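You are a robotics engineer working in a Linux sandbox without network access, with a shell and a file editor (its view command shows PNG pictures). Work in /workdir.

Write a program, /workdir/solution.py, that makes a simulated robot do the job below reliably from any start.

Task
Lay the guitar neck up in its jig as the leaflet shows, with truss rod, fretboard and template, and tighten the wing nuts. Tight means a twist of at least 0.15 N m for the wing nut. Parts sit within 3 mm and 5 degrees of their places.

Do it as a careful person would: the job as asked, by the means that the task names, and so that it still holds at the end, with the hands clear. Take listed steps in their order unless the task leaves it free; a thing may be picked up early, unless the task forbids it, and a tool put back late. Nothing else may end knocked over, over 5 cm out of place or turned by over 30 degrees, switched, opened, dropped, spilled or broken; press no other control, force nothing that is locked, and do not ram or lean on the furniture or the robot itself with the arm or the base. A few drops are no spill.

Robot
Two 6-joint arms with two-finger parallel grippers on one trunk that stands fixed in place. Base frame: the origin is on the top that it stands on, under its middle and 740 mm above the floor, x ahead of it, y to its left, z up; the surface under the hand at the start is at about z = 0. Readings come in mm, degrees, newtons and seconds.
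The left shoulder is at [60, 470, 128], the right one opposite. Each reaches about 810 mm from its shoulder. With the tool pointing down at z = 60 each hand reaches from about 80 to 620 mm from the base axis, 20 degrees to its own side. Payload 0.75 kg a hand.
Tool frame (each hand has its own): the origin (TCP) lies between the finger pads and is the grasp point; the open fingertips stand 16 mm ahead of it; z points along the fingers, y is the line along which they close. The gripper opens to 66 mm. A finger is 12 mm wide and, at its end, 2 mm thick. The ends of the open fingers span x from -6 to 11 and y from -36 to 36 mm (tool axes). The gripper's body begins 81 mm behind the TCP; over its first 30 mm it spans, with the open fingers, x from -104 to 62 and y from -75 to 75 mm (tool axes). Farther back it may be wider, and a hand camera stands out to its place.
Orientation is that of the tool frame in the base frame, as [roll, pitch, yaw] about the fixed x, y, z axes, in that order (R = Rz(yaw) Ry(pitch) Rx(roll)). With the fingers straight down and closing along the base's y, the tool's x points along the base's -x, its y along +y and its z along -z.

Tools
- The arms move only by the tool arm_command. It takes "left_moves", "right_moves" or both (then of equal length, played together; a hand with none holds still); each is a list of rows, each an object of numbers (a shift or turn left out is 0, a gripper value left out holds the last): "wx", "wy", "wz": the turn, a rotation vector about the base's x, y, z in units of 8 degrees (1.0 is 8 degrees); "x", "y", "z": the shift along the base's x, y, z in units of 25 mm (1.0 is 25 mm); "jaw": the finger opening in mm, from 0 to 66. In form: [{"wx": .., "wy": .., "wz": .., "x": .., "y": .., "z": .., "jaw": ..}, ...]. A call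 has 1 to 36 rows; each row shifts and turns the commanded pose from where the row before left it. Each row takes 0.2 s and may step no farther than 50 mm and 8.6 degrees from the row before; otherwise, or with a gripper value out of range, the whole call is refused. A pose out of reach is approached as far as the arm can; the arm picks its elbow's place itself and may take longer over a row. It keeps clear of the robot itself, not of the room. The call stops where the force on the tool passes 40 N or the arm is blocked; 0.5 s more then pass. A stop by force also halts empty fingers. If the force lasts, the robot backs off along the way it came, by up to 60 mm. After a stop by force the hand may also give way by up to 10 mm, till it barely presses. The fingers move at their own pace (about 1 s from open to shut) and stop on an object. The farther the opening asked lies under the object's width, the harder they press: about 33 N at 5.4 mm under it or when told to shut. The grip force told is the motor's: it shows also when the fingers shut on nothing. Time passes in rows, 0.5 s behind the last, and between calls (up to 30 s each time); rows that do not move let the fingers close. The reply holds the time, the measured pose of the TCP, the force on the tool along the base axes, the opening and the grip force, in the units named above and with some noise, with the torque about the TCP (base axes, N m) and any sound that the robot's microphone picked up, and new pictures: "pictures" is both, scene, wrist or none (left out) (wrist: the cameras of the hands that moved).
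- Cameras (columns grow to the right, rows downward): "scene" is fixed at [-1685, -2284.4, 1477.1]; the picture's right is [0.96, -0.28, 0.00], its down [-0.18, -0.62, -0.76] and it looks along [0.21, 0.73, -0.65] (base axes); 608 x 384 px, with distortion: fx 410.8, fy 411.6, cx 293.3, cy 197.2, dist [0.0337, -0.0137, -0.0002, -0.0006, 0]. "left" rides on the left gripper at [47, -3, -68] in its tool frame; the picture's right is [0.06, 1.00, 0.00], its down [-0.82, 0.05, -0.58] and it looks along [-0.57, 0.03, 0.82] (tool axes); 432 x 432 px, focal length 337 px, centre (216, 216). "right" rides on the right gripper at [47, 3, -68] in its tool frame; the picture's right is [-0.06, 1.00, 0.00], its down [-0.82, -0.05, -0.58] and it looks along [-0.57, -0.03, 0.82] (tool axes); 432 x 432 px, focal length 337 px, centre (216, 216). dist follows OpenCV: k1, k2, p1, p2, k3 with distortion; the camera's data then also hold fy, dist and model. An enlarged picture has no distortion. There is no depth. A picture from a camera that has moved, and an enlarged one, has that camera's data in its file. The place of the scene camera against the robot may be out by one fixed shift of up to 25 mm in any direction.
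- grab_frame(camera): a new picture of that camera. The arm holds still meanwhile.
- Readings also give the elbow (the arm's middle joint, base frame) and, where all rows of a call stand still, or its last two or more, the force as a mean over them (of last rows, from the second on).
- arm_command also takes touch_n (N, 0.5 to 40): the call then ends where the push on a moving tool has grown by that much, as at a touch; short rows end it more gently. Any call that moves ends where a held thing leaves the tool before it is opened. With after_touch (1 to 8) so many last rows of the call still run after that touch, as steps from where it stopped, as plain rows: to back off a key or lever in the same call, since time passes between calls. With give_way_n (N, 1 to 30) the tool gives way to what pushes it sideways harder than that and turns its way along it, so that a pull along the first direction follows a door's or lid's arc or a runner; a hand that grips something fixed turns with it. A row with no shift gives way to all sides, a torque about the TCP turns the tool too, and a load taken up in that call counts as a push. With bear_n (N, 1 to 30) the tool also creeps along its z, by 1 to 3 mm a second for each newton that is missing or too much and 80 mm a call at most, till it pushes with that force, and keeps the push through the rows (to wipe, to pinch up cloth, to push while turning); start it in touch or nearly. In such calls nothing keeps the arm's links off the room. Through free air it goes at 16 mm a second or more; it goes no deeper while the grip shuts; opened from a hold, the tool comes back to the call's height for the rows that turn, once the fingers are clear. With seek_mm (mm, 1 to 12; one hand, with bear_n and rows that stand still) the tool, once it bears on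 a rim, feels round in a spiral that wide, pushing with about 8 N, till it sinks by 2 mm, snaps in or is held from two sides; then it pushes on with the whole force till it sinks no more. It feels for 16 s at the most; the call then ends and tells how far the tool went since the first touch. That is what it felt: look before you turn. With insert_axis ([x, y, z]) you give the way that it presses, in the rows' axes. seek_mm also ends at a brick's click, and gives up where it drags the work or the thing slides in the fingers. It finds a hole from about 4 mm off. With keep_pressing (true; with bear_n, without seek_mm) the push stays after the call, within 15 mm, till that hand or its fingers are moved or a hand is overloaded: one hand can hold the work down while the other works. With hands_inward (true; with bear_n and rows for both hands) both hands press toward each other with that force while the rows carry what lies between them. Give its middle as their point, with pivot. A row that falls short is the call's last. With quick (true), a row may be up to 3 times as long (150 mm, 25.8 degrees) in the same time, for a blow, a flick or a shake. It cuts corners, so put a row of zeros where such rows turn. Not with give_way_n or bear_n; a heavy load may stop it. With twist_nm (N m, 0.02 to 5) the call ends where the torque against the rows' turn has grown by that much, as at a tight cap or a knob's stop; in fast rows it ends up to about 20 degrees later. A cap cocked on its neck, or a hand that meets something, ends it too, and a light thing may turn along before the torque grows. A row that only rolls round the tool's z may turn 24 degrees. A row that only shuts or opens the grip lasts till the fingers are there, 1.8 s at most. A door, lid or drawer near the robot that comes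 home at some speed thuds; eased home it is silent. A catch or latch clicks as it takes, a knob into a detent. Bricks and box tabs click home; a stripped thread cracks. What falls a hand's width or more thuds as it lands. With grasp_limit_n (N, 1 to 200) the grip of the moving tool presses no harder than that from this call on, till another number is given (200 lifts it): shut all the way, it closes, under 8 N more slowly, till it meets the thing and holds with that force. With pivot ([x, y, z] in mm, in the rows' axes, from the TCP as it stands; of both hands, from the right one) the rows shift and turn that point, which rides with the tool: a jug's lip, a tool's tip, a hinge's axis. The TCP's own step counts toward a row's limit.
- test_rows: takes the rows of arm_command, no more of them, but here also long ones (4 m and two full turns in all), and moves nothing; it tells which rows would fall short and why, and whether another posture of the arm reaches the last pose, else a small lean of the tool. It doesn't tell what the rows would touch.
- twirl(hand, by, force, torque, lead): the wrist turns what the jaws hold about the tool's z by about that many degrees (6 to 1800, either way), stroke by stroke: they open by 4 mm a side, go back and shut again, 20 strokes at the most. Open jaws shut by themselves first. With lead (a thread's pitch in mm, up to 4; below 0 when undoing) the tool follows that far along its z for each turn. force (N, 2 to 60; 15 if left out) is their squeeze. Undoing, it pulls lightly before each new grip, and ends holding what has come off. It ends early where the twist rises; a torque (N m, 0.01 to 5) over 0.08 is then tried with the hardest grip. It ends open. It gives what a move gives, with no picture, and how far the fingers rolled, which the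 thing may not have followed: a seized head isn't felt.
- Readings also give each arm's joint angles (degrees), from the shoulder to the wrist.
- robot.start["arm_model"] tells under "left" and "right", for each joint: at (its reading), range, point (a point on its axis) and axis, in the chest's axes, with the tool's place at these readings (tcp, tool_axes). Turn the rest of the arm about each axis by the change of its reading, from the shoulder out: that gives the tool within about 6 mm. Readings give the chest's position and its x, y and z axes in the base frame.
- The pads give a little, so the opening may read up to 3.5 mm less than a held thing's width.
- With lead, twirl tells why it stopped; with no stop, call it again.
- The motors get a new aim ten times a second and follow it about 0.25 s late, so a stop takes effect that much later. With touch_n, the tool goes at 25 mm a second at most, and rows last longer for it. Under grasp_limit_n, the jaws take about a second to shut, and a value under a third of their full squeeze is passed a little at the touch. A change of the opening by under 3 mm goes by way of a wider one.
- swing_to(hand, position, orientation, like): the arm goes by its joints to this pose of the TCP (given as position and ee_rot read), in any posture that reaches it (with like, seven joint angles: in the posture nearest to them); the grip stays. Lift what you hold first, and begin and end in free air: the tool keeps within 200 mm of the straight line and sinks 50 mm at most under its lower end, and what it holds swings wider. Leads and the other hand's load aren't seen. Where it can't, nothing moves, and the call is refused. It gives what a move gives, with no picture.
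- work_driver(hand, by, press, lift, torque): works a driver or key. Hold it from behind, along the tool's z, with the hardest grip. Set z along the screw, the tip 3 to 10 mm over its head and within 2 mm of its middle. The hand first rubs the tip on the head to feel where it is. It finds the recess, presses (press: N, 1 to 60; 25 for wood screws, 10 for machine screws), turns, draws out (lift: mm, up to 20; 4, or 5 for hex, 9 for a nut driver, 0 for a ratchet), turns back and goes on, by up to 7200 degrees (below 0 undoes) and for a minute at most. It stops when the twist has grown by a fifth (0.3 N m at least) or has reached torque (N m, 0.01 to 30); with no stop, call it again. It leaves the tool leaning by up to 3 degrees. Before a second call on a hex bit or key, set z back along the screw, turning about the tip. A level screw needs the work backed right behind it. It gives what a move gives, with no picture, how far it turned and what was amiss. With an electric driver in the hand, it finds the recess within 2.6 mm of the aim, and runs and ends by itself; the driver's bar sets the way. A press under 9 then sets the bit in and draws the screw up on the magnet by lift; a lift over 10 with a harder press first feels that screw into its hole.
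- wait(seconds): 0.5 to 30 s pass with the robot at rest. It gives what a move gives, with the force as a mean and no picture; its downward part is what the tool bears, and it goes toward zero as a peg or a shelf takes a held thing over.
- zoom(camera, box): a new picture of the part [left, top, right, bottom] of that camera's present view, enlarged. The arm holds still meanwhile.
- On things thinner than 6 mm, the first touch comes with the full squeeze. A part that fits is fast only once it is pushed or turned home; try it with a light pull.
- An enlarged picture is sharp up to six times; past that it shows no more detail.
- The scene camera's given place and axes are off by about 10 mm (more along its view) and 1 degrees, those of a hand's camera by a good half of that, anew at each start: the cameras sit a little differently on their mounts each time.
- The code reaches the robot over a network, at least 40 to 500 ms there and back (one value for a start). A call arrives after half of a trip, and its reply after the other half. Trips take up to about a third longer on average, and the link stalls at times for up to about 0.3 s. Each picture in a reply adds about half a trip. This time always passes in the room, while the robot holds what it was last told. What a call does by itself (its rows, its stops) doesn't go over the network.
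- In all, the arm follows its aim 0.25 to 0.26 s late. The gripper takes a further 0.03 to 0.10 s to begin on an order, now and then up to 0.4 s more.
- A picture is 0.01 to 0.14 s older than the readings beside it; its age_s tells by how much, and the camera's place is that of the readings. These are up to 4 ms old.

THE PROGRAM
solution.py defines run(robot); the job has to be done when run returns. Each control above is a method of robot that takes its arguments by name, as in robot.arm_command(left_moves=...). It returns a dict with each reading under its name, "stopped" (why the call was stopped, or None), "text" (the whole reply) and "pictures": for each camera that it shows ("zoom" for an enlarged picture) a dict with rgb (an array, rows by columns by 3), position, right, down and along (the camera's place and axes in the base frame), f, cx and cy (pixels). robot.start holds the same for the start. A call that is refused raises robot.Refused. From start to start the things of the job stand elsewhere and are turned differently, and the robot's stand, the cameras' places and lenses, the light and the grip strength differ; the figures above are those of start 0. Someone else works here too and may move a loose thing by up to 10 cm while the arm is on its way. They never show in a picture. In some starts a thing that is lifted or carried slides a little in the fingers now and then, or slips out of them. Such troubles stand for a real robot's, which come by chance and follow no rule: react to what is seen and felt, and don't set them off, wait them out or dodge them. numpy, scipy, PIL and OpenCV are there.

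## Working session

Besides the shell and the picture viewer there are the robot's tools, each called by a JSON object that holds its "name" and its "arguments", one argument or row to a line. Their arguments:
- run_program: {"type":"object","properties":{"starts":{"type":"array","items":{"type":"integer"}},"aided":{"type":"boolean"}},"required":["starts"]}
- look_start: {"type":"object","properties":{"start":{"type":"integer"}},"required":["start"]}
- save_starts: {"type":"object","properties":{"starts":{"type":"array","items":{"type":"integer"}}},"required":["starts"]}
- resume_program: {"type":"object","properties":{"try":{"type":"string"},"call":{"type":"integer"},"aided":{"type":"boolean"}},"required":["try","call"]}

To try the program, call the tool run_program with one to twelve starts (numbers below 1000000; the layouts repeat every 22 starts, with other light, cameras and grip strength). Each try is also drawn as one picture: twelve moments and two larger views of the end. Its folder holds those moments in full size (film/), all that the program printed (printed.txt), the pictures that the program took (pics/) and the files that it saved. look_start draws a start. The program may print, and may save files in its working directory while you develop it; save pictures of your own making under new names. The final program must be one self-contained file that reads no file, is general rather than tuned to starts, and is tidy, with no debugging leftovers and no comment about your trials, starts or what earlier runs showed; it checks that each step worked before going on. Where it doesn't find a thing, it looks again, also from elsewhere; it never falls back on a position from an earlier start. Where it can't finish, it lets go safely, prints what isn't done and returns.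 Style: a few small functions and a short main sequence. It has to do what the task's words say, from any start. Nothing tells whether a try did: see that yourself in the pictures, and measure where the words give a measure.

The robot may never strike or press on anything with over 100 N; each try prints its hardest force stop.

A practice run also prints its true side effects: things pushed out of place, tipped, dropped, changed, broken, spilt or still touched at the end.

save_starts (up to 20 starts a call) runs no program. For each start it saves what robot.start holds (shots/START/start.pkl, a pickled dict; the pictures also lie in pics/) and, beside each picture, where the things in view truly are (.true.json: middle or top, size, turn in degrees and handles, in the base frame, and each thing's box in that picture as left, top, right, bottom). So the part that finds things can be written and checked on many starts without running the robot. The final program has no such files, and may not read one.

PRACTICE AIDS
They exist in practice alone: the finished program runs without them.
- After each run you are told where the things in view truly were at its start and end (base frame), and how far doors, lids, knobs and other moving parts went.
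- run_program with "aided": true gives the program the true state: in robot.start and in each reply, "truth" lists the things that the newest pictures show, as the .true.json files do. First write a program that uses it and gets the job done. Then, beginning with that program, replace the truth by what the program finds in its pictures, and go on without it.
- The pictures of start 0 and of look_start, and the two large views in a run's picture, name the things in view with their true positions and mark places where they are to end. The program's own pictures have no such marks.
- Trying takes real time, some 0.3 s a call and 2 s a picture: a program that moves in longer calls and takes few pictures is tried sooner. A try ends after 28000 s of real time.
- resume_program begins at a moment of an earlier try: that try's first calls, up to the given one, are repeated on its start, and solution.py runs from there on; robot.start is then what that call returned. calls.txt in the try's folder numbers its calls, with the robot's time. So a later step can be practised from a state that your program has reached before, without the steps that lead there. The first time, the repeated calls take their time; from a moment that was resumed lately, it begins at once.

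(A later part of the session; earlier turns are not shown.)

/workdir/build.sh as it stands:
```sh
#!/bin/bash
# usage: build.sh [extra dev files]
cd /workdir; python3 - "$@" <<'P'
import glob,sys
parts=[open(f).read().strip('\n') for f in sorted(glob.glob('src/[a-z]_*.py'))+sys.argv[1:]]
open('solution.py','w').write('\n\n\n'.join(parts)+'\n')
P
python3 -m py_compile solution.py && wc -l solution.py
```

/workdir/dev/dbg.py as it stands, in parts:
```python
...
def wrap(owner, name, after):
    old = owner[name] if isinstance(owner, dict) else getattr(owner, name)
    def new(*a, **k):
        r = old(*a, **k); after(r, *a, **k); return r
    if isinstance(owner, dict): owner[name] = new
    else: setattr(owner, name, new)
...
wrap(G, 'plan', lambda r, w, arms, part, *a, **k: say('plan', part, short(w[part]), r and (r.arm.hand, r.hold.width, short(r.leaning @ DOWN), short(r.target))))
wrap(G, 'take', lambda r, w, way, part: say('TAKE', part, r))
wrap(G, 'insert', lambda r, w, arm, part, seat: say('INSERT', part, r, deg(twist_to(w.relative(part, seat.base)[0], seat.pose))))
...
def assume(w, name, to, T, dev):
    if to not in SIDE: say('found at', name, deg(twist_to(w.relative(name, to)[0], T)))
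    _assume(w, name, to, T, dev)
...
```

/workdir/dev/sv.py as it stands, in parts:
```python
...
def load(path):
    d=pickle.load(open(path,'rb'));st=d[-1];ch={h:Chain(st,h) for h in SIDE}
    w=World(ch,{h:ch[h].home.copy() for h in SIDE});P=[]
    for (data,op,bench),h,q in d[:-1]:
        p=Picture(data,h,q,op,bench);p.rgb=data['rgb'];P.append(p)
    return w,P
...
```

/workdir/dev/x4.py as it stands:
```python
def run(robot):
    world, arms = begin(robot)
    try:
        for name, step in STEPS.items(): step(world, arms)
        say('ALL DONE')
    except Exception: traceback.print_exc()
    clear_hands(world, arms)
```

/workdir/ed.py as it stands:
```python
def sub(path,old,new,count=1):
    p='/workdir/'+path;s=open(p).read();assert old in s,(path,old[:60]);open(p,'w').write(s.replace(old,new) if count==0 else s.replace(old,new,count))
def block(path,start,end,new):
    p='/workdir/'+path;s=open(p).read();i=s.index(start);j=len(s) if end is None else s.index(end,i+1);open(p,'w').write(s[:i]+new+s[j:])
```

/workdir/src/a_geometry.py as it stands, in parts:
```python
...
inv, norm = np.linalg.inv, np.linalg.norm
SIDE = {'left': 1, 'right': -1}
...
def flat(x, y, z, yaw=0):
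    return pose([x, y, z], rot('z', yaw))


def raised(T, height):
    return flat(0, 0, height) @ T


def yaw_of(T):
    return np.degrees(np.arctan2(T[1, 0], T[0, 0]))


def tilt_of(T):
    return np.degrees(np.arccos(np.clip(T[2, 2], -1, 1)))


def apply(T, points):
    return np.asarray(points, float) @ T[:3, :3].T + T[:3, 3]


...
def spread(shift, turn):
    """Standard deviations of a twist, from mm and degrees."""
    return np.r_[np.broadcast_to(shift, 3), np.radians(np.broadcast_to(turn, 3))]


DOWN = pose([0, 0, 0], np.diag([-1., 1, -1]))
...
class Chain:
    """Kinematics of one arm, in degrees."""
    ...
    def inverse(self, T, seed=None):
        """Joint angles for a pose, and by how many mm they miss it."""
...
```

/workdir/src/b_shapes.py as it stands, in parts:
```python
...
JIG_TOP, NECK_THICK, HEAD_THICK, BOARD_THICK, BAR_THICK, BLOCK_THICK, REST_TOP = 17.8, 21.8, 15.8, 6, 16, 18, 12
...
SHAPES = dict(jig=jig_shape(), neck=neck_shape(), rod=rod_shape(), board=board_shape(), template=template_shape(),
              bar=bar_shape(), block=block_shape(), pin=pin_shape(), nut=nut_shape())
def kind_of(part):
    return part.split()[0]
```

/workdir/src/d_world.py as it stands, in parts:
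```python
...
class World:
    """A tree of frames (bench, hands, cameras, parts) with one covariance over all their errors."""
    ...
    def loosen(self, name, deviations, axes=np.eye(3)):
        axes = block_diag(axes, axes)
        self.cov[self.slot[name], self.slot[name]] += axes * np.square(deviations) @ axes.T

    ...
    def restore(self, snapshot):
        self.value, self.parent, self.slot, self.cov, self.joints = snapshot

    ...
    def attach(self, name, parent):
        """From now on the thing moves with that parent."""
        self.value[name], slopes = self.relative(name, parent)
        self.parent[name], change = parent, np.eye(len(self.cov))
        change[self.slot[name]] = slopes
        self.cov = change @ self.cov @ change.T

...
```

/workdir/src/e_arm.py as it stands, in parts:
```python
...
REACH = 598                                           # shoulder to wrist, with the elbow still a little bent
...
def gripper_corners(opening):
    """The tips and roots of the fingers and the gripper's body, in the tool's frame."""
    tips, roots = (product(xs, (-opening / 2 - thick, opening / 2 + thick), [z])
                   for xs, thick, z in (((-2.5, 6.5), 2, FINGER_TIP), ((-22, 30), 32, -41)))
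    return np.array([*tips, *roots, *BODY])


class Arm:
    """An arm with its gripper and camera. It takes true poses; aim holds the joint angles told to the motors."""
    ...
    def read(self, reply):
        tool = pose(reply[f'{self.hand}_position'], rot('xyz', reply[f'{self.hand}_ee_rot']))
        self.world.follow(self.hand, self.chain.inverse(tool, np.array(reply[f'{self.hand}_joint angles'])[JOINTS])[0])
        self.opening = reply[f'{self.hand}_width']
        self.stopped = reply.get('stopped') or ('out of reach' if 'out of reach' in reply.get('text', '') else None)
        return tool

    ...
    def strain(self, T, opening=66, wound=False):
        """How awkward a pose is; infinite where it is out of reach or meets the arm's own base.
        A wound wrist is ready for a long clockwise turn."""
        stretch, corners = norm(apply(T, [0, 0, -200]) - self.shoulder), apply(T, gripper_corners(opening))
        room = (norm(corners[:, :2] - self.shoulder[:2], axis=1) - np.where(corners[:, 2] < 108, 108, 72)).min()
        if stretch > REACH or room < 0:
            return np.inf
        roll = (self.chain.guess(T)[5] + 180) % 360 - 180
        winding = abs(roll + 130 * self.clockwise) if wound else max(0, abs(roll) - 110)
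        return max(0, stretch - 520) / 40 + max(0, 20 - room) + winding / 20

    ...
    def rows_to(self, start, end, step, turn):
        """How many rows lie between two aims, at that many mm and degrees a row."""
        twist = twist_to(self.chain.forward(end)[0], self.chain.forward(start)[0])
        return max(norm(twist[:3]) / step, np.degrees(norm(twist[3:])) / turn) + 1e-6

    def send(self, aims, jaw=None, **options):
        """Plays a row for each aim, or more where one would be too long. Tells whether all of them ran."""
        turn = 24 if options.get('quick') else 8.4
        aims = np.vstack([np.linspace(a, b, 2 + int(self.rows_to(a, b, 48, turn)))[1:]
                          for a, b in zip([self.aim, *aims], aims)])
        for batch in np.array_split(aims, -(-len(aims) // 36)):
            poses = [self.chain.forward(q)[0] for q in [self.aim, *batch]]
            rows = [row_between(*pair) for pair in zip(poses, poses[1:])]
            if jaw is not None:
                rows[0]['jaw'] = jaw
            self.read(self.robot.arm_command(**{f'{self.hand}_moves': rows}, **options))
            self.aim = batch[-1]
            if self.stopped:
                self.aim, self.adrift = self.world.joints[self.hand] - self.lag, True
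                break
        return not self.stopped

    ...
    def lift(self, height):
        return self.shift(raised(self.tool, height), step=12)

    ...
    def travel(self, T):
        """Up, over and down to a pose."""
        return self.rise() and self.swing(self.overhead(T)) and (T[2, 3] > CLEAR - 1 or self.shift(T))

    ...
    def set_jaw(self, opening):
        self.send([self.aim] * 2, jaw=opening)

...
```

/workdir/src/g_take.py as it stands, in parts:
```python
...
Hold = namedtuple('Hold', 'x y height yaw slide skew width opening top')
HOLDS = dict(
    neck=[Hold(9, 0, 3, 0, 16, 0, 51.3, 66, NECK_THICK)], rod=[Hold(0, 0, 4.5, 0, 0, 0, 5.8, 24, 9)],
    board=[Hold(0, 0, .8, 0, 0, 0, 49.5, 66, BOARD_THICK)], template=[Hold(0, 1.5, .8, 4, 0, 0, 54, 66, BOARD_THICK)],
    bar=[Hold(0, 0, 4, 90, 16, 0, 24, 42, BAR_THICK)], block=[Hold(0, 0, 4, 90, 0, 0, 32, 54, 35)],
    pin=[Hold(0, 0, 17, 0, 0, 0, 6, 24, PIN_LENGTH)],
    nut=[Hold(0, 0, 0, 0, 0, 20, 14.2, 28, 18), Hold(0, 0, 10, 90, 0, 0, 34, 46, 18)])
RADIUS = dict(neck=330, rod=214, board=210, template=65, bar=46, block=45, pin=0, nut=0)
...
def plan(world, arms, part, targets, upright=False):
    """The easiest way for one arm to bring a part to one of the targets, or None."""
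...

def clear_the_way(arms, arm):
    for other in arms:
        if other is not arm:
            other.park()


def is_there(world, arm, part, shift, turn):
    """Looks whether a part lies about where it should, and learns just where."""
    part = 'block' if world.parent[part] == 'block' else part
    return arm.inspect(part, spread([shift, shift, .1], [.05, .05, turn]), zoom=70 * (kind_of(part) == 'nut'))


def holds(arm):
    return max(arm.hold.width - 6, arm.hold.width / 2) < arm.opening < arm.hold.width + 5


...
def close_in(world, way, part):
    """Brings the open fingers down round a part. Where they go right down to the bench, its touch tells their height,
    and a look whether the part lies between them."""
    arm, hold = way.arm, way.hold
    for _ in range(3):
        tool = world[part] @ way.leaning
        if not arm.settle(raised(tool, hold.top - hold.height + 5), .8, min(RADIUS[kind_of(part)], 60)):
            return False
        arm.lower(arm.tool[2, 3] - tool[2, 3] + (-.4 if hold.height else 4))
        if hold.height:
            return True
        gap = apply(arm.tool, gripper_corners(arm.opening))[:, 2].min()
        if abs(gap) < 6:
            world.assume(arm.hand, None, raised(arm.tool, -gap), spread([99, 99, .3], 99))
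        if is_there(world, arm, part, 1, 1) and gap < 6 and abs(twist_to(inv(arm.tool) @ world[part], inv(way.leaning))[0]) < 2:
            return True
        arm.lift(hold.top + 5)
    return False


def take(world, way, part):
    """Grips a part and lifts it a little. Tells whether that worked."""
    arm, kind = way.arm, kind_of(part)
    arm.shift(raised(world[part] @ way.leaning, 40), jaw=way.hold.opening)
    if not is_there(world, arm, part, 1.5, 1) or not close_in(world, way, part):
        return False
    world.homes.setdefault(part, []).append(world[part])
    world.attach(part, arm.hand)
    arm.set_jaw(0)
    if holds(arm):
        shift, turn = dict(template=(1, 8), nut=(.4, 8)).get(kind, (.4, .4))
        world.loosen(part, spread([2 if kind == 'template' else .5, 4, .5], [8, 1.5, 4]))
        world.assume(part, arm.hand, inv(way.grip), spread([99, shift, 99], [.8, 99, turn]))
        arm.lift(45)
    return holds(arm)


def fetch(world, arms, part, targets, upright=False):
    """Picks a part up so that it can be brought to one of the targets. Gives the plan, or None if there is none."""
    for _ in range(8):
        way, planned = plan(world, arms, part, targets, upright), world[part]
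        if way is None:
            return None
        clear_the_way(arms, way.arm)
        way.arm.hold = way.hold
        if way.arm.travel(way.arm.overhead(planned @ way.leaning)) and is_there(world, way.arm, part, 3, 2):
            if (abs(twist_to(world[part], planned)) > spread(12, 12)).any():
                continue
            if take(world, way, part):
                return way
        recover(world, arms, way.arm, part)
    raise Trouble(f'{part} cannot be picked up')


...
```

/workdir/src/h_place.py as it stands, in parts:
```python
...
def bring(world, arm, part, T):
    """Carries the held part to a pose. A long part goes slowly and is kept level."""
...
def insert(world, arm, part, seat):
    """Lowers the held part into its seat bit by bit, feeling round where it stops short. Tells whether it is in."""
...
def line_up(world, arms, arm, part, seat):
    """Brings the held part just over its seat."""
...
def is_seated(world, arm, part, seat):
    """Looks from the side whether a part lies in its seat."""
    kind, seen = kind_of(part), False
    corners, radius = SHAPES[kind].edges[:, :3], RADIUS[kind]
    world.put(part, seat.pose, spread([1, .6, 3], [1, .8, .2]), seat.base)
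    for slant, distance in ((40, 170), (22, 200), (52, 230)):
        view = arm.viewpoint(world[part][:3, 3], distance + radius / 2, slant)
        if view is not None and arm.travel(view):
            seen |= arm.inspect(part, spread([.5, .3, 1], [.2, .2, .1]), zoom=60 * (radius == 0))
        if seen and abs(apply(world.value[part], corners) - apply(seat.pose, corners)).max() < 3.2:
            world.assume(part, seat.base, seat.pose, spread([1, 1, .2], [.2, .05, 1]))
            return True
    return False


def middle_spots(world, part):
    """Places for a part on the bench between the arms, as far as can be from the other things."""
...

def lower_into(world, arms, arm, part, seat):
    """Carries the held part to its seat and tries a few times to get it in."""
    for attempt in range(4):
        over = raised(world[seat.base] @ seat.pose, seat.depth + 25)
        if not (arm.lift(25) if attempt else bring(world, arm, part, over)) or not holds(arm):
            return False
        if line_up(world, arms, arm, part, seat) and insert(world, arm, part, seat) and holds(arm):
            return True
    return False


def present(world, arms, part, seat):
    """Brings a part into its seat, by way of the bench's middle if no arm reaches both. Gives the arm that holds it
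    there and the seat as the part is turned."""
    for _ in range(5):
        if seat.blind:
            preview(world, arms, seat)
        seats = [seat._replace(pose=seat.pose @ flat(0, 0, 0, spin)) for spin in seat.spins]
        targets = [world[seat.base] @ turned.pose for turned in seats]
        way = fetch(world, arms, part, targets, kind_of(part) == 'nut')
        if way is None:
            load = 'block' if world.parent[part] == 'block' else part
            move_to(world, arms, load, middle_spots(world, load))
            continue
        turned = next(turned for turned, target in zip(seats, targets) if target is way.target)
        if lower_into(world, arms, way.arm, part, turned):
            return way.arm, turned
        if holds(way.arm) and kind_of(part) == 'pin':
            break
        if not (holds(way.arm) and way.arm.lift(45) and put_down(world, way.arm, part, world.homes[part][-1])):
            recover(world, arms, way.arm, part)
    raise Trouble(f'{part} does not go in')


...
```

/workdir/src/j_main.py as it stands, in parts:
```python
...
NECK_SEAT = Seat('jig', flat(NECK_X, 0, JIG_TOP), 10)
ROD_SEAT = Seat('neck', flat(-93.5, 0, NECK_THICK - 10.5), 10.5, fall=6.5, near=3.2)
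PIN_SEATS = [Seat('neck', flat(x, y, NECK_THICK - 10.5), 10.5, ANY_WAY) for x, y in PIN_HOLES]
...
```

```bash
cd /workdir; cat runs/018_start2/printed.txt | cut -c1-230 | grep -v "relook\|search" | sed -n '/CHECKPOINT neck/,$p' | head -60; sed -n '/\[383 702s/,$p' runs/018_start3/printed.txt | cut -c1-250 | grep -v "look left\|look right\|relook\|search\|settle\|TURN" | head -70
```

```text
[48 93s] CHECKPOINT neck cpu 28
[48 93s] plan rod (456.1,138.8,12.0 yaw -90.36 tilt 0.00) ('left', 5.8, '(1.0,0.0,21.0 yaw 0.00 tilt 0.00)', '(364.5,53.7,29.1 yaw -90.43 tilt 0.05)')
[51 97s] look left jig:0.57 neck:0.89 rod:1.00 board:0.94 bar 0:1.00 bar 1:1.00
[51 97s]     TRUE rod [459.0, 142.0, 17.0] yaw -90.0 tilt 0 z [12.0, 21.0] est (455.5,138.8,12.0 yaw -90.32 tilt 0.00)
[53 100s] look left jig:0.77 rod:1.00 board:0.92
[53 100s]     TRUE rod [459.0, 142.0, 17.0] yaw -90.0 tilt 0 z [12.0, 21.0] est (455.7,139.0,12.0 yaw -90.33 tilt 0.01)
[54 102s] settle left [ 0.47  0.02  1.79 -0.22 -0.09 -0.03] lag [-0.2   0.46  0.05 -0.28  0.16 -0.13]
[55 104s] lower 7.3 tool [454.7  137.85  33.03] give [-0.55 -0.14 -0.39  0.    0.1   0.01] F [0.3, -0.8, 2.2] M [0.09, 0.04, -0.08] w 24.3
[55 104s] close in True [ 0.04  1.1   0.03 -0.18 -0.23  0.05]
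[56 105s] jaw 0 tool [454.11 137.65  32.25] give [-1.14 -0.34 -1.19 -0.09  0.2   0.01] F [-0.5, 0.4, 4.4] M [0.02, 0.0, -0.04] w 5.5
[57 107s] lift 45.0 tool [453.41 138.11  71.7 ] give [ -6.63   1.31 -22.48   1.64   2.15   0.01] F [0.3, 0.0, -4.9] M [-0.05, -0.06, 0.0] w 5.5
[57 107s] TAKE rod True
[58 107s] look left jig:0.78 neck:1.00 rod:0.86 board:0.84 rod in hand moved [-0.1   0.17 -1.07 -1.25  1.19 -0.02]
[58 107s]     TRUE rod [456.0, 143.0, 56.0] yaw -90.0 tilt 1 z [50.0, 62.0] est (453.3,139.3,51.8 yaw -90.24 tilt 1.57)
[60 112s] look left jig:1.00 neck:0.20 rod:0.88 rod in hand moved [-0.07  0.11 -1.23 -0.43  1.1   0.04]
[60 112s]     TRUE rod [367.0, 57.0, 69.0] yaw -90.0 tilt 2 z [60.0, 78.0] est (363.5,53.9,65.7 yaw -90.52 tilt 1.11)
[62 115s] look right jig:0.61 neck:0.78 rod:0.94 board:0.06 template:1.00 bar 0:1.00 bar 1:1.00 rod in hand moved [ 0.63 -0.01  0.28 -0.13 -1.56 -0.01]
[63 117s] settle left [-0.17 -0.08  0.94 -0.   -0.05  0.29] lag [-0.23  0.55  0.08 -0.24  0.09 -0.47]
[64 117s] look left jig:1.00 neck:1.00 rod:0.96 rod in hand moved [ 0.06  0.01 -0.18 -0.14  0.13 -0.  ]
[64 117s]     TRUE rod [368.0, 56.0, 47.0] yaw -90.0 tilt 2 z [40.0, 54.0] est (364.7,53.4,44.0 yaw -90.75 tilt 0.22)
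[65 117s] look right jig:0.44 neck:0.81 rod:1.00 board:1.00 bar 1:1.00 rod in hand moved [-0.25 -0.02  1.13 -0.07 -0.58 -0.02]
[67 122s] settle left [ 0.41 -0.07 -1.4  -0.02  0.08  0.02] lag [-0.2   0.46  0.25 -0.22 -0.06 -0.27]
[68 124s] lower 9.4 tool [364.51  52.37  56.89] give [ 0.03  0.16  2.61 -0.1  -0.12  0.1 ] F [2.1, -1.6, 6.0] M [0.17, 0.09, -0.06] w 5.5
[68 124s] INSERT rod True [-0.23 -0.19  7.69  0.19 -0.07  0.1 ]
[69 126s] jaw 24 tool [362.11  51.18  57.32] give [-2.39 -1.03  3.01 -0.19  0.18 -0.  ] F [-1.5, 0.9, -0.6] M [0.07, 0.09, 0.07] w 24.3
[70 128s] lift 45.0 tool [362.64  50.73  99.88] give [ -4.48   0.9  -19.3    1.8    1.55  -0.11] F [-0.8, 1.2, -4.3] M [-0.05, -0.11, -0.02] w 24.3
[73 132s] look left jig:0.52 neck:1.00 rod:0.98 board:0.83 template:0.71 bar 0:0.87 bar 1:0.78 block:0.75
[73 132s]     TRUE rod [368.0, 56.0, 34.0] yaw -90.0 tilt 0 z [30.0, 39.0] est (364.1,53.5,30.3 yaw -90.31 tilt 0.63)
[75 134s] look left jig:0.63 neck:1.00 rod:1.00 board:0.92 template:0.87 bar 0:0.92 bar 1:0.74 block:0.79
[75 134s]     TRUE rod [368.0, 56.0, 34.0] yaw -90.0 tilt 0 z [30.0, 39.0] est (363.8,53.2,30.9 yaw -90.19 tilt 0.62)
[77 137s] look left jig:0.50 neck:0.97 rod:1.00 board:0.76 template:0.11 bar 0:0.53 bar 1:0.67
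[77 137s]     TRUE rod [368.0, 56.0, 34.0] yaw -90.0 tilt 0 z [30.0, 39.0] est (363.5,53.3,31.4 yaw -90.16 tilt 0.37)
[77 137s] SEATED rod False [ 0.34 -0.36  1.98  0.06 -0.33  0.23]
[77 137s] plan rod (363.5,53.3,31.4 yaw -90.16 tilt 0.37) ('left', 5.8, '(1.0,0.0,21.0 yaw 0.00 tilt 0.00)', '(363.9,53.6,29.4 yaw -90.39 tilt 0.09)')
[80 142s] look left jig:0.75 neck:1.00 rod:0.86 template:0.10 bar 0:1.00 bar 1:0.50
[80 142s]     TRUE rod [368.0, 56.0, 34.0] yaw -90.0 tilt 0 z [30.0, 39.0] est (363.8,54.7,31.1 yaw -90.30 tilt 0.36)
[82 144s] look left jig:0.64 neck:1.00 rod:0.90
[82 144s]     TRUE rod [368.0, 56.0, 34.0] yaw -90.0 tilt 0 z [30.0, 39.0] est (363.7,55.2,30.6 yaw -90.31 tilt 0.35)
[83 147s] settle left [-0.25  0.4  -0.87 -0.08  0.11 -0.14] lag [-0.14  0.51 -0.02 -0.35  0.17 -0.04]
[84 149s] lower 10.0 tool [364.    54.3   56.72] give [ 0.13  0.37  4.67 -0.1  -0.    0.01] F [1.3, -1.3, 11.8] M [0.21, 0.29, -0.08] w 24.4
[84 149s] close in True [ 0.04 -0.44  5.07  0.12  0.01  0.15]
[85 150s] jaw 0 tool [360.11  51.62  56.93] give [-3.78 -2.32  4.88 -0.3   0.11 -0.3 ] F [-0.1, -1.0, 11.2] M [0.18, 0.18, 0.04] w 0.0
[85 150s] TAKE rod False
[86 152s] jaw 24 tool [359.41  50.92  57.14] give [-4.49 -3.02  5.08 -0.49  0.31 -0.3 ] F [1.1, 0.4, 0.2] M [-0.01, 0.05, 0.02] w 24.0
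[87 154s] lift 45.0 tool [359.2   50.66  99.55] give [ -5.22   1.35 -19.52   1.91   1.53  -0.13] F [-0.3, 0.4, -4.0] M [-0.06, 0.02, 0.04] w 24.0
[90 157s] locate MISSING rod
[113 193s] locate MISSING rod
[135 230s] locate MISSING rod
Traceback (most recent call last):
  File "solution.py", line 1710, in run
    for name, step in STEPS.items(): step(world, arms)
                                     ~~~~^^^^^^^^^^^^^
  File "solution.py", line 1569, in <lambda>
    'truss rod': lambda world, arms: fit_in(world, arms, 'rod', ROD_SEAT),
                                     ~~~~~~^^^^^^^^^^^^^^^^^^^^^^^^^^^^^^
  File "solution.py", line 1623, in new
    r = old(*a, **k); after(r, *a, **k); return r
  File "solution.py", line 1412, in fit_in
    arm, turned = present(world, arms, part, seat)
                  ~~~~~~~^^^^^^^^^^^^^^^^^^^^^^^^^
[388 714s] jaw 54 tool [409.07 269.97  80.33] give [-1.55 -0.95 -2.79 -0.16  0.44  0.31] F [-2.2, 1.5, 0.3] M [0.0, -0.11, 0.03] w 54.2
[389 714s] sweep 0.38 [-2 -3] -4
[389 714s]    nut True jig (-205.2,46.0,61.6 yaw -95.90 tilt 0.05)
[389 714s]     TRUE nut 1 [414.0, 270.0, 72.0] yaw 174.0 tilt 0 z [63.0, 81.0] est (410.6,270.5,61.8 yaw 174.21 tilt 0.10)
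[389 714s] ON STUD nut 1 True z 0.0 TRUE bar 1 [368.0, 270.0, 54.0] yaw -90.0 tilt 0 z [46.0, 62.0] est (364.8,270.5,45.6 yaw 90.04 tilt 0.04)
[390 717s] jaw 54 tool [409.77 269.95  80.48] give [-1.55 -1.05 -2.89 -0.15  0.54  0.31] F [-1.9, 1.4, 1.6] M [0.01, -0.06, 0.05] w 54.2
[391 719s] lift 45.0 tool [411.71 268.21 125.45] give [ -3.34  -1.57 -14.55   0.85   2.13   0.04] F [-0.3, -0.6, -3.0] M [0.01, -0.1, -0.05] w 54.2
[392 720s] CHECKPOINT started nut 1 cpu 87
[392 720s] plan nut 0 (458.0,550.5,0.0 yaw 139.29 tilt 0.00) ('left', 14.2, '(-1.0,0.0,16.5 yaw 180.00 tilt 0.00)', '(318.5,270.1,68.1 yaw -89.90 tilt 0.05)')
[392 720s] plan nut 2 (174.5,489.0,0.0 yaw -88.39 tilt 0.00) None
[392 720s] plan nut 3 (50.0,352.5,0.0 yaw 153.21 tilt 0.00) None
[392 720s] plan nut 0 (458.0,550.5,0.0 yaw 139.29 tilt 0.00) ('left', 14.2, '(-1.0,0.0,16.5 yaw 180.00 tilt 0.00)', '(318.5,270.1,68.1 yaw -89.90 tilt 0.05)')
[394 723s] sweep 0.60 [ 0 -2] -4
[394 723s]    nut True None (457.6,550.8,-0.0 yaw 135.29 tilt 0.00)
[394 723s]     TRUE nut 0 [462.0, 550.0, 9.0] yaw 137.0 tilt 0 z [0.0, 18.0] est (457.6,550.8,-0.0 yaw 135.29 tilt 0.00)
[396 726s] sweep 0.54 [ 1 -1] 4
[396 726s]    nut True None (457.5,551.2,-0.0 yaw 139.29 tilt 0.00)
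[396 726s]     TRUE nut 0 [462.0, 550.0, 9.0] yaw 137.0 tilt 0 z [0.0, 18.0] est (457.5,551.2,-0.0 yaw 139.29 tilt 0.00)
[399 733s] lower 27.6 tool [459.46 549.91  16.55] give [ 1.19 -0.39  4.17  0.03  0.02  0.21] F [-3.1, -0.8, 14.4] M [0.13, 0.2, 0.02] w 27.3
[399 733s] found at left [0.   0.   0.03 0.   0.   0.  ]
[400 733s] sweep 0.42 [-1 -1] -4
[400 733s]    nut True None (457.2,551.2,-0.0 yaw 135.29 tilt 0.00)
[400 733s]     TRUE nut 0 [462.0, 550.0, 9.0] yaw 137.0 tilt 0 z [0.0, 18.0] est (457.2,551.2,-0.0 yaw 135.29 tilt 0.00)
[400 733s] close in True [ 1.65 -0.76 -0.35  0.01 -0.05  4.24]
[401 735s] jaw 0 tool [459.38 549.31  16.53] give [ 1.09 -0.99  4.17 -0.1  -0.13  0.21] F [-1.2, 0.6, 15.9] M [0.05, 0.29, 0.09] w 13.3
[402 738s] lift 45.0 tool [460.74 549.68  62.11] give [ -5.23  -3.49 -13.69  -0.44   2.07  -0.01] F [-0.6, -0.7, -3.0] M [0.05, -0.03, 0.03] w 13.3
[402 738s] TAKE nut 0 True
[406 744s] sweep 0.51 [-1 -1] -9
[406 744s]    nut True left (-2.8,-0.2,-16.4 yaw 170.13 tilt 0.15)
[406 744s]     TRUE nut 0 [323.0, 269.0, 109.0] yaw -100.0 tilt 0 z [100.0, 118.0] est (320.2,269.0,100.0 yaw -98.70 tilt 0.07)
[408 747s] sweep 0.41 [1 0] -3
[408 747s]    nut True left (-2.8,-0.1,-16.3 yaw 167.11 tilt 0.13)
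[408 747s]     TRUE nut 0 [321.0, 269.0, 88.0] yaw -91.0 tilt 0 z [79.0, 97.0] est (318.2,269.1,79.0 yaw -92.74 tilt 0.18)
[409 747s] sweep 0.36 [-1  2] 3
[409 747s]    nut True left (-2.6,-0.1,-16.3 yaw 170.12 tilt 0.11)
[409 747s]     TRUE nut 0 [321.0, 269.0, 88.0] yaw -91.0 tilt 0 z [78.0, 97.0] est (318.1,269.3,79.1 yaw -89.70 tilt 0.24)
[414 759s] lower 8.0 tool [317.96 272.05  86.06] give [ 0.22 -0.71  0.15 -0.04  0.13  0.15] F [1.5, 0.5, 2.5] M [0.06, 0.07, -0.08] w 12.9
[415 760s] lower 4.5 tool [318.16 272.28  84.64] give [ 0.42 -0.51  3.25  0.07  0.04  0.15] F [-0.7, 1.7, 13.0] M [0.15, 0.19, -0.01] w 12.9
[415 760s] INSERT nut 0 True [ 0.38  0.18  0.24 -0.08  0.16  0.2 ]
[444 843s] jaw 54 tool [317.22 270.    80.9 ] give [-0.9   0.32 -1.9   0.43  0.21  0.71] F [2.4, -1.1, 0.8] M [0.09, 0.01, 0.07] w 53.6
[445 843s] sweep 0.47 [ 1 -3] -24
[445 843s]    nut True jig (-204.9,-46.0,61.7 yaw -124.06 tilt 0.04)
[445 843s]     TRUE nut 0 [322.0, 270.0, 72.0] yaw 148.0 tilt 0 z [63.0, 81.0] est (318.6,270.0,61.8 yaw 146.04 tilt 0.03)
[445 843s] ON STUD nut 0 True z 0.1 TRUE bar 1 [368.0, 271.0, 54.0] yaw -90.0 tilt 0 z [46.0, 62.0] est (364.8,270.7,45.4 yaw 89.98 tilt 0.06)
[446 846s] jaw 54 tool [317.44 270.06  81.01] give [-1.3   0.42 -2.11  0.46  0.31  0.61] F [1.0, -1.2, 0.4] M [0.07, 0.01, 0.04] w 53.6
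[447 848s] lift 45.0 tool [318.85 270.47 129.23] give [-3.86  1.93 -9.62  1.43  1.4   0.2 ] F [0.3, -0.4, -4.4] M [0.01, -0.06, 0.02] w 53.6
[448 849s] CHECKPOINT started nut 0 cpu 94
[448 849s] plan nut 2 (174.5,489.0,0.0 yaw -88.39 tilt 0.00) None
[448 849s] plan nut 3 (50.0,352.5,0.0 yaw 153.21 tilt 0.00) None
[448 849s] plan nut 3 (50.0,352.5,0.0 yaw 153.21 tilt 0.00) None
[448 849s] plan nut 3 (50.0,352.5,0.0 yaw 153.21 tilt 0.00) ('left', 34, '(-3.4,8.9,27.9 yaw 90.00 tilt 32.10)', '(200.0,0.0,0.0 yaw 90.00 tilt 0.00)')
[450 853s] sweep 0.71 [-2  6] 4
[450 853s]    nut True None (48.9,351.0,-0.0 yaw 157.21 tilt 0.00)
[450 853s]     TRUE nut 3 [53.0, 353.0, 9.0] yaw -24.0 tilt 0 z [0.0, 18.0] est (48.9,351.0,-0.0 yaw 157.21 tilt 0.00)
[451 855s] NOTE arm_command None left hand out of reach, approached as far as the arm can: row 3 (row 3: the arm would meet the robot's body; short by 13.0 mm and 1.0 degrees)
[452 855s] sweep 0.66 [0 0] 0
[452 855s]    nut True None (48.9,351.0,-0.0 yaw 157.21 tilt 0.00)
[452 855s]     TRUE nut 3 [53.0, 353.0, 9.0] yaw -24.0 tilt 0 z [0.0, 18.0] est (48.9,351.0,-0.0 yaw 157.21 tilt 0.00)
[455 861s] NOTE arm_command None left hand out of reach, approached as far as the arm can: row 5 (row 5: the arm would meet the robot's body; short by 4.0 mm and 1.0 degrees)
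[455 861s] close in False [-5.37  0.74 14.79  0.45  0.66 -0.25]
[455 861s] TAKE nut 3 False
[456 863s] jaw 46 tool [ 49.55 338.87  43.2 ] give [-0.1   0.2  -0.2   0.09 -0.04 -0.  ] F [1.3, -1.3, 3.1] M [0.08, -0.02, -0.08] w 45.7
[457 865s] lift 45.0 tool [ 49.43 336.14  89.93] give [-1.04  4.72 -4.93  1.59 -0.17 -0.1 ] F [0.0, 0.2, -3.7] M [-0.08, 0.02, -0.02] w 45.7
[460 868s] locate nut 3 (49.9,352.0,0.0 yaw -32.68 tilt 0.00) 
[460 868s] RECOVERED nut 3
[460 868s] plan nut 3 (49.9,352.0,0.0 yaw -32.68 tilt 0.00) None
Traceback (most recent call last):
  File "solution.py", line 1710, in run
    for name, step in STEPS.items(): step(world, arms)
                                     ~~~~^^^^^^^^^^^^^
```

```bash
cd /workdir; cp -r src src_bak_018; python3 - <<'P'
from ed import *
sub('src/g_take.py',"neck=[Hold(9, 0, 3, 0, 16, 0, 51.3, 66, NECK_THICK)]","neck=[Hold(26, 0, 3, 0, 0, 0, 51.3, 66, NECK_THICK)]")
sub('src/g_take.py',"Hold(0, 0, 10, 90, 0, 0, 34, 46, 18)","Hold(0, 0, 10, 90, 0, 12, 34, 44, 18)")
sub('src/g_take.py',"(-.4 if hold.height else 4))","(-.4 if hold.height else 3))")
block('src/g_take.py','def take(','def fetch(','''def off_the_bases(world, arms, part):
    """The shift that takes a part out from under the arms' shoulders."""
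    outline = apply(world[part], SHAPES[kind_of(part)].edges[:, :3])[:, :2]
    nearest = min((point - arm.shoulder[:2] for arm in arms for point in outline), key=norm)
    return flat(*nearest * max(0, 128 / norm(nearest) - 1), 0)


def take(world, arms, way, part):
    """Grips a part and lifts it a little. Tells whether that worked."""
    arm, kind = way.arm, kind_of(part)
    if way.hold.opening < 66:
        arm.set_jaw(way.hold.opening)
    arm.shift(raised(world[part] @ way.leaning, 40), jaw=way.hold.opening)
    if not is_there(world, arm, part, 1.5, 1) or not close_in(world, way, part):
        return False
    aside = off_the_bases(world, arms, part)
    world.homes.setdefault(part, []).append(aside @ world[part])
    world.attach(part, arm.hand)
    arm.set_jaw(0)
    if holds(arm):
        shift, turn = dict(template=(1, 8), nut=(.4, 8)).get(kind, (.4, .4))
        world.loosen(part, spread([2 if kind == 'template' else .5, 4, .5], [8, 1.5, 4]))
        world.assume(part, arm.hand, inv(way.grip), spread([99, shift, 99], [.8, 99, turn]))
        if aside[:2, 3].any():
            arm.shift(raised(aside @ arm.tool, 12), step=12)
        arm.lift(45)
    return holds(arm)


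''')
sub('src/g_take.py',"if take(world, way, part):","if take(world, arms, way, part):")
sub('dev/dbg.py',"wrap(G, 'take', lambda r, w, way, part:","wrap(G, 'take', lambda r, w, arms, way, part:")
sub('src/h_place.py',".max() < 3.2:",".max() < 5:")
block('src/h_place.py','def lower_into(','def present(','''def lower_into(world, arms, way, part, seat):
    """Carries the held part to its seat and tries a few times to get it in, unless it has tipped in the fingers."""
    arm = way.arm
    for attempt in range(4):
        over = raised(world[seat.base] @ seat.pose, seat.depth + 25)
        if not (arm.lift(25) if attempt else bring(world, arm, part, over)) or not holds(arm):
            return False
        if RADIUS[kind_of(part)] > 100 and tilt_of(way.grip @ world.value[part]) > 7:
            return False
        if line_up(world, arms, arm, part, seat) and insert(world, arm, part, seat) and holds(arm):
            return True
    return False


''')
sub('src/h_place.py',"lower_into(world, arms, way.arm, part, turned)","lower_into(world, arms, way, part, turned)")
sub('src/j_main.py',"flat(-93.5, 0, NECK_THICK - 10.5), 10.5, fall=6.5, near=3.2)","flat(-93.5, 0, NECK_THICK - 9.8), 9.8, fall=5.8, near=3.2)")
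sub('src/i_nuts.py',"""    clear_the_way(arms, arm)
    arm.travel(min""","""    clear_the_way(arms, arm)
    arm.hold = HOLDS['nut'][0]
    arm.travel(min""")
P
./build.sh dev/dbg.py dev/x4.py; cat dev/fake.py | head -60; cat dev/sv.py; cat dev/lib.py | head -50
```

```text
1729 solution.py
# dry run against a crude stand-in robot, only to catch coding errors before a real try
import runpy,pickle,sys,os,numpy as np
os.makedirs('/tmp/fake',exist_ok=True);os.chdir('/tmp/fake')
S=runpy.run_path('/workdir/solution.py');G=S['run'].__globals__;globals().update({k:v for k,v in G.items() if not k.startswith('__')})
class Refused(Exception): pass
class Fake:
    Refused=Refused
    def __init__(s):
        s.start=pickle.load(open('/workdir/shots/0/start.pkl','rb'));s.ch={h:Chain(s.start,h) for h in SIDE};s.q={h:s.ch[h].home.copy() for h in SIDE};s.w={h:66 for h in SIDE};s.t=0;s.width=6
    def reply(s):
        r=dict(stopped=None,text='',time=s.t,pictures={})
        for h in SIDE:
            T=s.ch[h].forward(s.q[h])[0];r.update({h+'_position':T[:3,3],h+'_ee_rot':Rotation.from_matrix(T[:3,:3]).as_euler('xyz',degrees=True),h+'_joint angles':np.insert(s.q[h],2,0),h+'_width':s.w[h],h+'_wrist_force':[0,0,0],h+'_moment':[0,0,0]})
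        return r
    def arm_command(s,**k):
        for h in SIDE:
            rows=k.get(h+'_moves',[]);assert len(rows)<=36
            for r in rows:
                d=np.array([r.get(a,0) for a in('x','y','z','wx','wy','wz')])*np.r_[[25]*3,[np.radians(8)]*3];m=3 if k.get('quick') else 1
                assert norm(d[:3])<50*m and np.degrees(norm(d[3:]))<8.6*m,d
                s.q[h],miss=s.ch[h].inverse(moved(s.ch[h].forward(s.q[h])[0],d),s.q[h]);s.t+=.2
                if miss>1 or abs(s.q[h][5])>175: print('FAKE miss',miss,s.q[h])
                if 'jaw' in r: s.w[h]=max(r['jaw'],s.width);s.t+=.5
        s.t+=.8;r=s.reply()
        if 'twist_nm' in k:
            s.n=getattr(s,'n',0)+1
            if s.n>41 and (s.n%2 or k['twist_nm']>.25): r['stopped']='the torque grew'
        return r
    def test_rows(s,**k): assert len(list(k.values())[0])<=36;return dict(text='ok')
    def twirl(s,**k): return s.reply()
    def swing_to(s,hand,position,orientation,like): s.q[hand]=np.array(like)[JOINTS];s.t+=2;return s.reply()
    def grab_frame(s,camera,key=None):
        C=s.ch[camera].forward(s.q[camera])[0]@given_mount(camera);p=dict(s.start['pictures'][camera]);p.update(position=C[:3,3],right=C[:3,0],down=C[:3,1],along=C[:3,2]);s.t+=1;return dict(pictures={key or camera:p},text='')
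    def zoom(s,camera,box): assert min(box)>=0 and max(box)<=432;return s.grab_frame(camera,'zoom')
R=Fake()
L={'0':dict(jig=(368,165,-90),neck=(237,136,-89),board=(536,351,-90),rod=(473,351,-90),template=(486,-149,-90),block=(378,-266,-69),bar0=(626,-204,58),bar1=(515,47,-86),nut0=(348,555,33),nut1=(402,608,105),nut2=(190,330,0),nut3=(75,620,40)),
'1':dict(jig=(368,-35,-90),neck=(145,-12,89),board=(536,150,-90),rod=(473,150,-90),template=(560,-380,-69),block=(233,-484,-100),bar0=(658,-300,155),bar1=(260,-146,178),nut0=(608,231,64),nut1=(185,500,105),nut2=(301,410,0),nut3=(75,620,40))}[sys.argv[1]]
def locate(w,p,parts,*a,**k):
    for part in parts:
        if part not in w.parts(): x,y,a=L[part.replace(' ','')];w.put(part,flat(x,y,LIES_AT.get(part,0),a),spread(1,1))
    return []
G['locate']=locate;World.see_nut=lambda *a:True;World.see=lambda s,p,parts=None:{n:1. for n in s.parts()};World.match=lambda *a:1.;G['overlay']=lambda *a:np.zeros((4,4,3),np.uint8)
_t=G['take']
def take(w,way,part): R.width=way.hold.width;return _t(w,way,part)
G['take']=take
if len(sys.argv)>2: G['which']=lambda r:int(sys.argv[2])
S['run'](R)
exec(open('/workdir/dev/lib.py').read())
def load(path):
    d=pickle.load(open(path,'rb'));st=d[-1];ch={h:Chain(st,h) for h in SIDE}
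    w=World(ch,{h:ch[h].home.copy() for h in SIDE});P=[]
    for (data,op,bench),h,q in d[:-1]:
        p=Picture(data,h,q,op,bench);p.rgb=data['rgb'];P.append(p)
    return w,P
def look(run,n):
    snap,(data,op,bench),h,q=pickle.load(open(f'/workdir/runs/{run}/looks/{n:04d}.pkl','rb'))
    st=pickle.load(open(sorted(glob.glob(f'/workdir/runs/{run}/survey_*.pkl')+glob.glob(f'/workdir/runs/{run}/start.pkl'))[0],'rb'))[-1];ch={g:Chain(st,g) for g in SIDE}
    w=World(ch,{g:ch[g].home.copy() for g in SIDE});w.restore(snap);p=Picture(data,h,q,op,bench);p.rgb=data['rgb'];w.follow(h,q)
    return w,p
def crop(w,p,part,mm=22,out=400,at=(0,0,13)):
    c=apply(w.relative(part,(p.hand,'camera'))[0],at);u=p.project(c);r=mm*p.f/c[2];z=out/2/r
    M=np.array([[z,0,out/2-z*(u[0]-.5)-.5],[0,z,out/2-z*(u[1]-.5)-.5]]);im=cv2.warpAffine(p.rgb,M,(out,out),flags=cv2.INTER_CUBIC)
    for n in w.parts():
        px,nm,sl,col,dk=visible_edges(p,SHAPES[kind_of(n)],w.relative(n,(p.hand,'camera'))[0],w.solids(p,n))
        if not len(px): continue
        m,o,_=find_edges(p,px,nm,col,dk,3);ok=((m>.15)&(abs(o)<1.5)).any(1)
        for v,g in zip(px,ok): cv2.circle(im,tuple(np.int32(((v-u)*z+out/2-.5)*8)),10,(0,255,0) if g else (255,0,255),-1,cv2.LINE_AA,3)
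    return np.ascontiguousarray(im[::-1,::-1])
import glob,pickle,time,json,sys
for _f in sorted(glob.glob('/workdir/src/[a-y]_*.py')): exec(compile(open(_f).read(),_f,'exec'))
np.set_printoptions(precision=2,suppress=True,linewidth=200)
def save(name,im): cv2.imwrite('/workdir/pics/'+name,np.ascontiguousarray(im[...,::-1]))
def tile(ims,c):
    ims=list(ims)
    while len(ims)%c: ims.append(np.zeros_like(ims[0]))
    return np.vstack([np.hstack(ims[i:i+c]) for i in range(0,len(ims),c)])
def cam_pose(p): return pose(p['position'],Rotation.from_matrix(np.array([p['right'],p['down'],p['along']]).T).as_matrix())
def old(run):
    log=pickle.load(open(f'/workdir/runs/{run}/log.pkl','rb'));ch={h:Chain(log[0][2],h) for h in SIDE};raw=[]
    for i,(n,k,r) in enumerate(log):
        if 'left_position' in r: last=r
        for c,p in (r.get('pictures') or {}).items():
            h=k.get('camera') if c=='zoom' else c
            if h!='scene': raw.append((p,h,last,c=='zoom',i))
    bench={h:bench_colour([p['rgb'] for p,g,_,z,_ in raw if g==h and not z]) for h in SIDE};P=[]
    for p,h,r,z,i in raw:
        q=ch[h].inverse(cam_pose(p)@inv(given_mount(h)),np.array(r[h+'_joint angles'])[JOINTS])[0]
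        pic=Picture(p,h,q,r[h+'_width'],bench[h]);pic.rgb=p['rgb'];pic.zoom=z;pic.i=i;P.append(pic)
    return World(ch,{h:ch[h].home.copy() for h in SIDE}),P
def overlay(w,pic,z=1.,text='',parts=None):
    im=cv2.resize(pic.rgb,None,fx=z,fy=z,interpolation=cv2.INTER_CUBIC)
    for n in (parts or w.parts())+[pic.hand]:
        sh=pic.fingers if n in SIDE else SHAPES[kind_of(n)]
        px,nm,sl,col,dk=visible_edges(pic,sh,w.relative(n,(pic.hand,'camera'))[0],[] if n in SIDE else w.solids(pic,n))
        if not len(px): continue
        m,o,_=find_edges(pic,px,nm,col,dk,3);ok=((m>.15)&(abs(o)<1.5)).any(1)
        for u,g in zip(px,ok): cv2.circle(im,tuple(np.int32(u*z*8-4)),6,(0,255,0) if g else (255,0,255),-1,cv2.LINE_AA,3)
    im=np.ascontiguousarray(im[::-1,::-1]);cv2.putText(im,text,(3,12),0,.42,(255,255,0),1);return im
def truth(s):
    out={}
    for f in glob.glob(f'/workdir/shots/{s}/pics/*.true.json'):
        d=json.load(open(f))
        for t in (d if isinstance(d,list) else d['things']): out[(t['name'],tuple(t['centre']))]=t
    return out
```

```bash
cd /workdir; export OMP_NUM_THREADS=1; sed -i 's/def take(w,way,part): R.width=way.hold.width;return _t(w,way,part)/def take(w,a,way,part): R.width=way.hold.width;return _t(w,a,way,part)/' dev/fake.py; (timeout 500 python3 dev/fake.py 0 | grep -v "settle\|lower\|lift\|jaw\|plan\|TURN\|look" | tail -8 | cut -c1-200) & 
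cat > /tmp/p3.py <<'P'
exec(open('/workdir/dev/lib.py').read())
snap,start,states,log,homes=pickle.load(open('/workdir/runs/018_start3/cp_448.pkl','rb'))
class R: pass
r=R();r.start=start
ch={h:Chain(start,h) for h in SIDE};w=World(ch,{h:ch[h].home for h in SIDE});arms=[Arm(r,w,h) for h in SIDE];w.restore(snap)
for a,s in zip(arms,states): a.__dict__.update(s)
for nut,T in (('nut 3',flat(49.9,352,0,-32.7)),('nut 3',flat(49.9,352,0,-24)),('nut 3',flat(53,353,0,-24)),('nut 2',flat(174.5,489,0,-88.4)),('nut 2',flat(173,489,0,-80))):
    w.value[nut]=T;t=time.time();way=plan(w,arms,nut,middle_spots(w,nut))
    if way:
        tool=T@way.leaning;c=apply(tool,gripper_corners(way.hold.opening));rad=norm(c[:,:2]-way.arm.shoulder[:2],axis=1)
        print(nut,way.hold.width,'yaw vs radial',yaw_of(tool)-np.degrees(np.arctan2(*(way.arm.shoulder-T[:3,3])[1::-1])),'tilt',tilt_of(tool@DOWN),(rad-np.where(c[:,2]<108,108,72)).round(0),way.arm.chain.inverse(tool)[0],time.time()-t)
    else: print(nut,None)
P
python3 /tmp/p3.py; wait
```

```text
nut 3 34 yaw vs radial -15.855999624919349 tilt 20.000000000000032 [ 10.  22.   1.  14.  49.  70.   1.  29. 142. 140. 160.  64.  62.  91.  28.  24.  68.] [100.96 -13.63 150.68  -3.75  62.78  -7.49] 0.5794432163238525
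nut 3 34 yaw vs radial -7.155999624919332 tilt 19.999999999999993 [ 13.  19.   5.  11.  56.  65.   9.  22. 149. 142. 157.  73.  63.  85.  39.  23.  58.] [ 97.6  -13.35 150.43  -1.7   62.93  -3.41] 0.5156841278076172
nut 3 34 yaw vs radial -8.624927315063871 tilt 19.999999999999993 [ 11.  18.   3.  10.  53.  65.   6.  22. 146. 141. 157.  70.  62.  85.  36.  22.  58.] [ 96.72 -13.62 150.68  -2.04  62.93  -4.08] 0.5094220638275146
nut 2 34 yaw vs radial -7.8136702699483465 tilt 20.00000000000001 [ 11.  17.   2.   9.  53.  63.   6.  20. 146. 140. 155.  70.  61.  83.  37.  20.  57.] [ -6.37 -13.81 150.86  -1.84  62.95  -3.69] 0.5564420223236084
nut 2 34 yaw vs radial 0.4637583926740376 tilt 20.000000000000032 [ 13.  12.   4.   4.  57.  57.  12.  12. 150. 139. 150.  76.  60.  75.  46.  19.  45.] [ -9.74 -14.02 151.05   0.09  63.02   0.16] 0.5216314792633057
[357 626s] found at left [ 0.    0.   -5.14  0.    0.    0.  ]
[359 628s] close in False [15.33  6.19 29.9  -0.57  1.43 -0.08]
[359 628s] TAKE nut 2 False
[364 636s] RECOVERED nut 2
[371 649s] found at left [ 0.    0.   -5.33  0.    0.    0.  ]
[376 656s] close in True [ 0.62  0.3  -6.88  0.1  -0.18  0.  ]
[378 661s] TAKE nut 2 True
[387 674s] INSERT nut 2 True [ 0.12  0.31  1.01 -0.    0.    0.  ]Traceback (most recent call last):
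  File "/workdir/solution.py", line 1726, in run
    for name, step in STEPS.items(): step(world, arms)
                                     ~~~~^^^^^^^^^^^^^
  File "/workdir/solution.py", line 1565, in fit_nuts
    started = [(start_nut(world, arms, nut, seat), nut) for nut, seat in in_turn(world, arms, NUTS, NUT_SEATS)]
                ~~~~~~~~~^^^^^^^^^^^^^^^^^^^^^^^^
  File "/workdir/solution.py", line 1639, in new
    r = old(*a, **k); after(r, *a, **k); return r
  File "/workdir/solution.py", line 1503, in start_nut
    screw_down(world, arm, nut, 1.2)
    ~~~~~~~~~~^^^^^^^^^^^^^^^^^^^^^^
  File "/workdir/solution.py", line 1487, in screw_down
    wind_back(world, arm, nut)
    ~~~~~~~~~^^^^^^^^^^^^^^^^^
  File "/workdir/solution.py", line 1472, in wind_back
    arm.send([arm.aim, rolled(arm, q - RUN_UP, arm.roll), q - RUN_UP], jaw=54, quick=True)
    ~~~~~~~~^^^^^^^^^^^^^^^^^^^^^^^^^^^^^^^^^^^^^^^^^^^^^^^^^^^^^^^^^^^^^^^^^^^^^^^^^^^^^^
  File "/workdir/solution.py", line 850, in send
    self.read(self.robot.arm_command(**{f'{self.hand}_moves': rows}, **options))
              ~~~~~~~~~~~~~~~~~~~~~~^^^^^^^^^^^^^^^^^^^^^^^^^^^^^^^^^^^^^^^^^^^
  File "/workdir/solution.py", line 1618, in call
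    try: r = getattr(s.robot, name)(**k)
             ~~~~~~~~~~~~~~~~~~~~~~^^^^^
  File "/workdir/dev/fake.py", line 20, in arm_command
    assert norm(d[:3])<50*m and np.degrees(norm(d[3:]))<8.6*m,d
           ^^^^^^^^^^^^^^^^^^^^^^^^^^^^^^^^^^^^^^^^^^^^^^^^^^
AssertionError: [ 0.03 -0.05  0.   -0.05  0.01  0.49]
```

```bash
cd /workdir; export OMP_NUM_THREADS=1; python3 - <<'P'
from ed import *
sub('src/e_arm.py',"np.linspace(a, b, 2 + int(self.rows_to(a, b, 48, turn)))[1:]","np.linspace(a, b, 2 + int(max(self.rows_to(a, b, 48, turn), abs(b - a)[5] / 24)))[1:]")
sub('src/e_arm.py',"room = (norm(corners[:, :2] - self.shoulder[:2], axis=1) - np.where(corners[:, 2] < 108, 108, 72)).min()","room = norm(corners[:, :2] - self.shoulder[:2], axis=1) - np.where(corners[:, 2] < 108, 108, 72)")
sub('src/e_arm.py',"if stretch > REACH or room < 0:","if stretch > REACH or room.min() < 0:")
sub('src/e_arm.py',"+ max(0, 20 - room) +","+ np.maximum(0, 20 - room).sum() / 2.5 +")
P
./build.sh dev/dbg.py dev/x4.py; python3 /tmp/p3.py & (timeout 550 python3 dev/fake.py 0 | grep -v "settle\|lower\|lift\|jaw\|plan\|look" | tail -22 | cut -c1-200); wait
```

```text
1729 solution.py
nut 3 34 yaw vs radial -15.855999624919349 tilt 30.000000000000004 [  9.  22.   1.  15.  56.  76.  12.  38. 149. 148. 167.  78.  76. 102.  46.  43.  82.] [102.43  -4.39 145.38  -4.44  68.85  -5.61] 0.4246406555175781
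nut 3 34 yaw vs radial -7.155999624919332 tilt 29.99999999999998 [ 13.  19.   5.  11.  63.  72.  19.  31. 156. 150. 164.  86.  77.  97.  56.  42.  73.] [ 98.26  -4.11 145.05  -2.01  69.07  -2.57] 0.4989035129547119
nut 3 34 yaw vs radial -8.624927315063871 tilt 29.99999999999998 [ 11.  18.   3.  11.  61.  71.  17.  31. 154. 148. 164.  84.  76.  97.  54.  41.  73.] [ 97.52  -4.34 145.32  -2.41  69.    -3.06] 0.5546185970306396
nut 2 34 yaw vs radial -7.8136702699483465 tilt 29.999999999999993 [ 10.  17.   3.   9.  60.  70.  17.  30. 154. 147. 162.  83.  75.  95.  54.  40.  71.] [ -5.64  -4.49 145.51  -2.18  68.99  -2.77] 0.5479545593261719
nut 2 34 yaw vs radial 0.4637583926740376 tilt 30.000000000000004 [ 12.  12.   5.   4.  64.  64.  22.  22. 157. 146. 157.  89.  74.  88.  62.  39.  61.] [ -9.77  -4.65 145.69   0.11  69.     0.11] 0.5158112049102783
[581 1105s] ON STUD nut 1 True z 0.6 
[587 1125s] NOTE arm_command the torque grew 
[587 1125s] TURN nut 1 0.3 True z 0.4 tool [413.88 169.84  83.11] give [0. 0. 0. 0. 0. 0.] F [0, 0, 0] M [0, 0, 0] w 14.2 roll 44.1
[589 1126s] ON STUD nut 1 True z 0.4 
[592 1133s] CHECKPOINT TIGHT nut 1 cpu 25
[595 1137s] ON STUD nut 2 True z 1.1 
[598 1144s] NOTE arm_command the torque grew 
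[598 1144s] TURN nut 2 0.2 True z 0.6 tool [321.78 369.94  83.1 ] give [0. 0. 0. 0. 0. 0.] F [0, 0, 0] M [0, 0, 0] w 14.2 roll 155.0
[600 1146s] ON STUD nut 2 True z 0.6 
[606 1166s] NOTE arm_command the torque grew 
[606 1166s] TURN nut 2 0.3 True z 0.4 tool [321.96 369.88  83.1 ] give [0. 0. 0. 0. 0. 0.] F [0, 0, 0] M [0, 0, 0] w 14.2 roll 45.0
[608 1168s] ON STUD nut 2 True z 0.4 
[611 1175s] CHECKPOINT TIGHT nut 2 cpu 26
[614 1178s] ON STUD nut 0 True z 1.1 
[617 1186s] NOTE arm_command the torque grew 
[617 1186s] TURN nut 0 0.2 True z 0.6 tool [413.79 369.92  83.1 ] give [0. 0. 0. 0. 0. 0.] F [0, 0, 0] M [0, 0, 0] w 14.2 roll 155.0
[619 1188s] ON STUD nut 0 True z 0.6 
[625 1208s] NOTE arm_command the torque grew 
[625 1208s] TURN nut 0 0.3 True z 0.4 tool [413.97 369.88  83.1 ] give [0. 0. 0. 0. 0. 0.] F [0, 0, 0] M [0, 0, 0] w 14.2 roll 45.0
[627 1209s] ON STUD nut 0 True z 0.4 
[630 1216s] CHECKPOINT TIGHT nut 0 cpu 27
[630 1216s] ALL DONE
```

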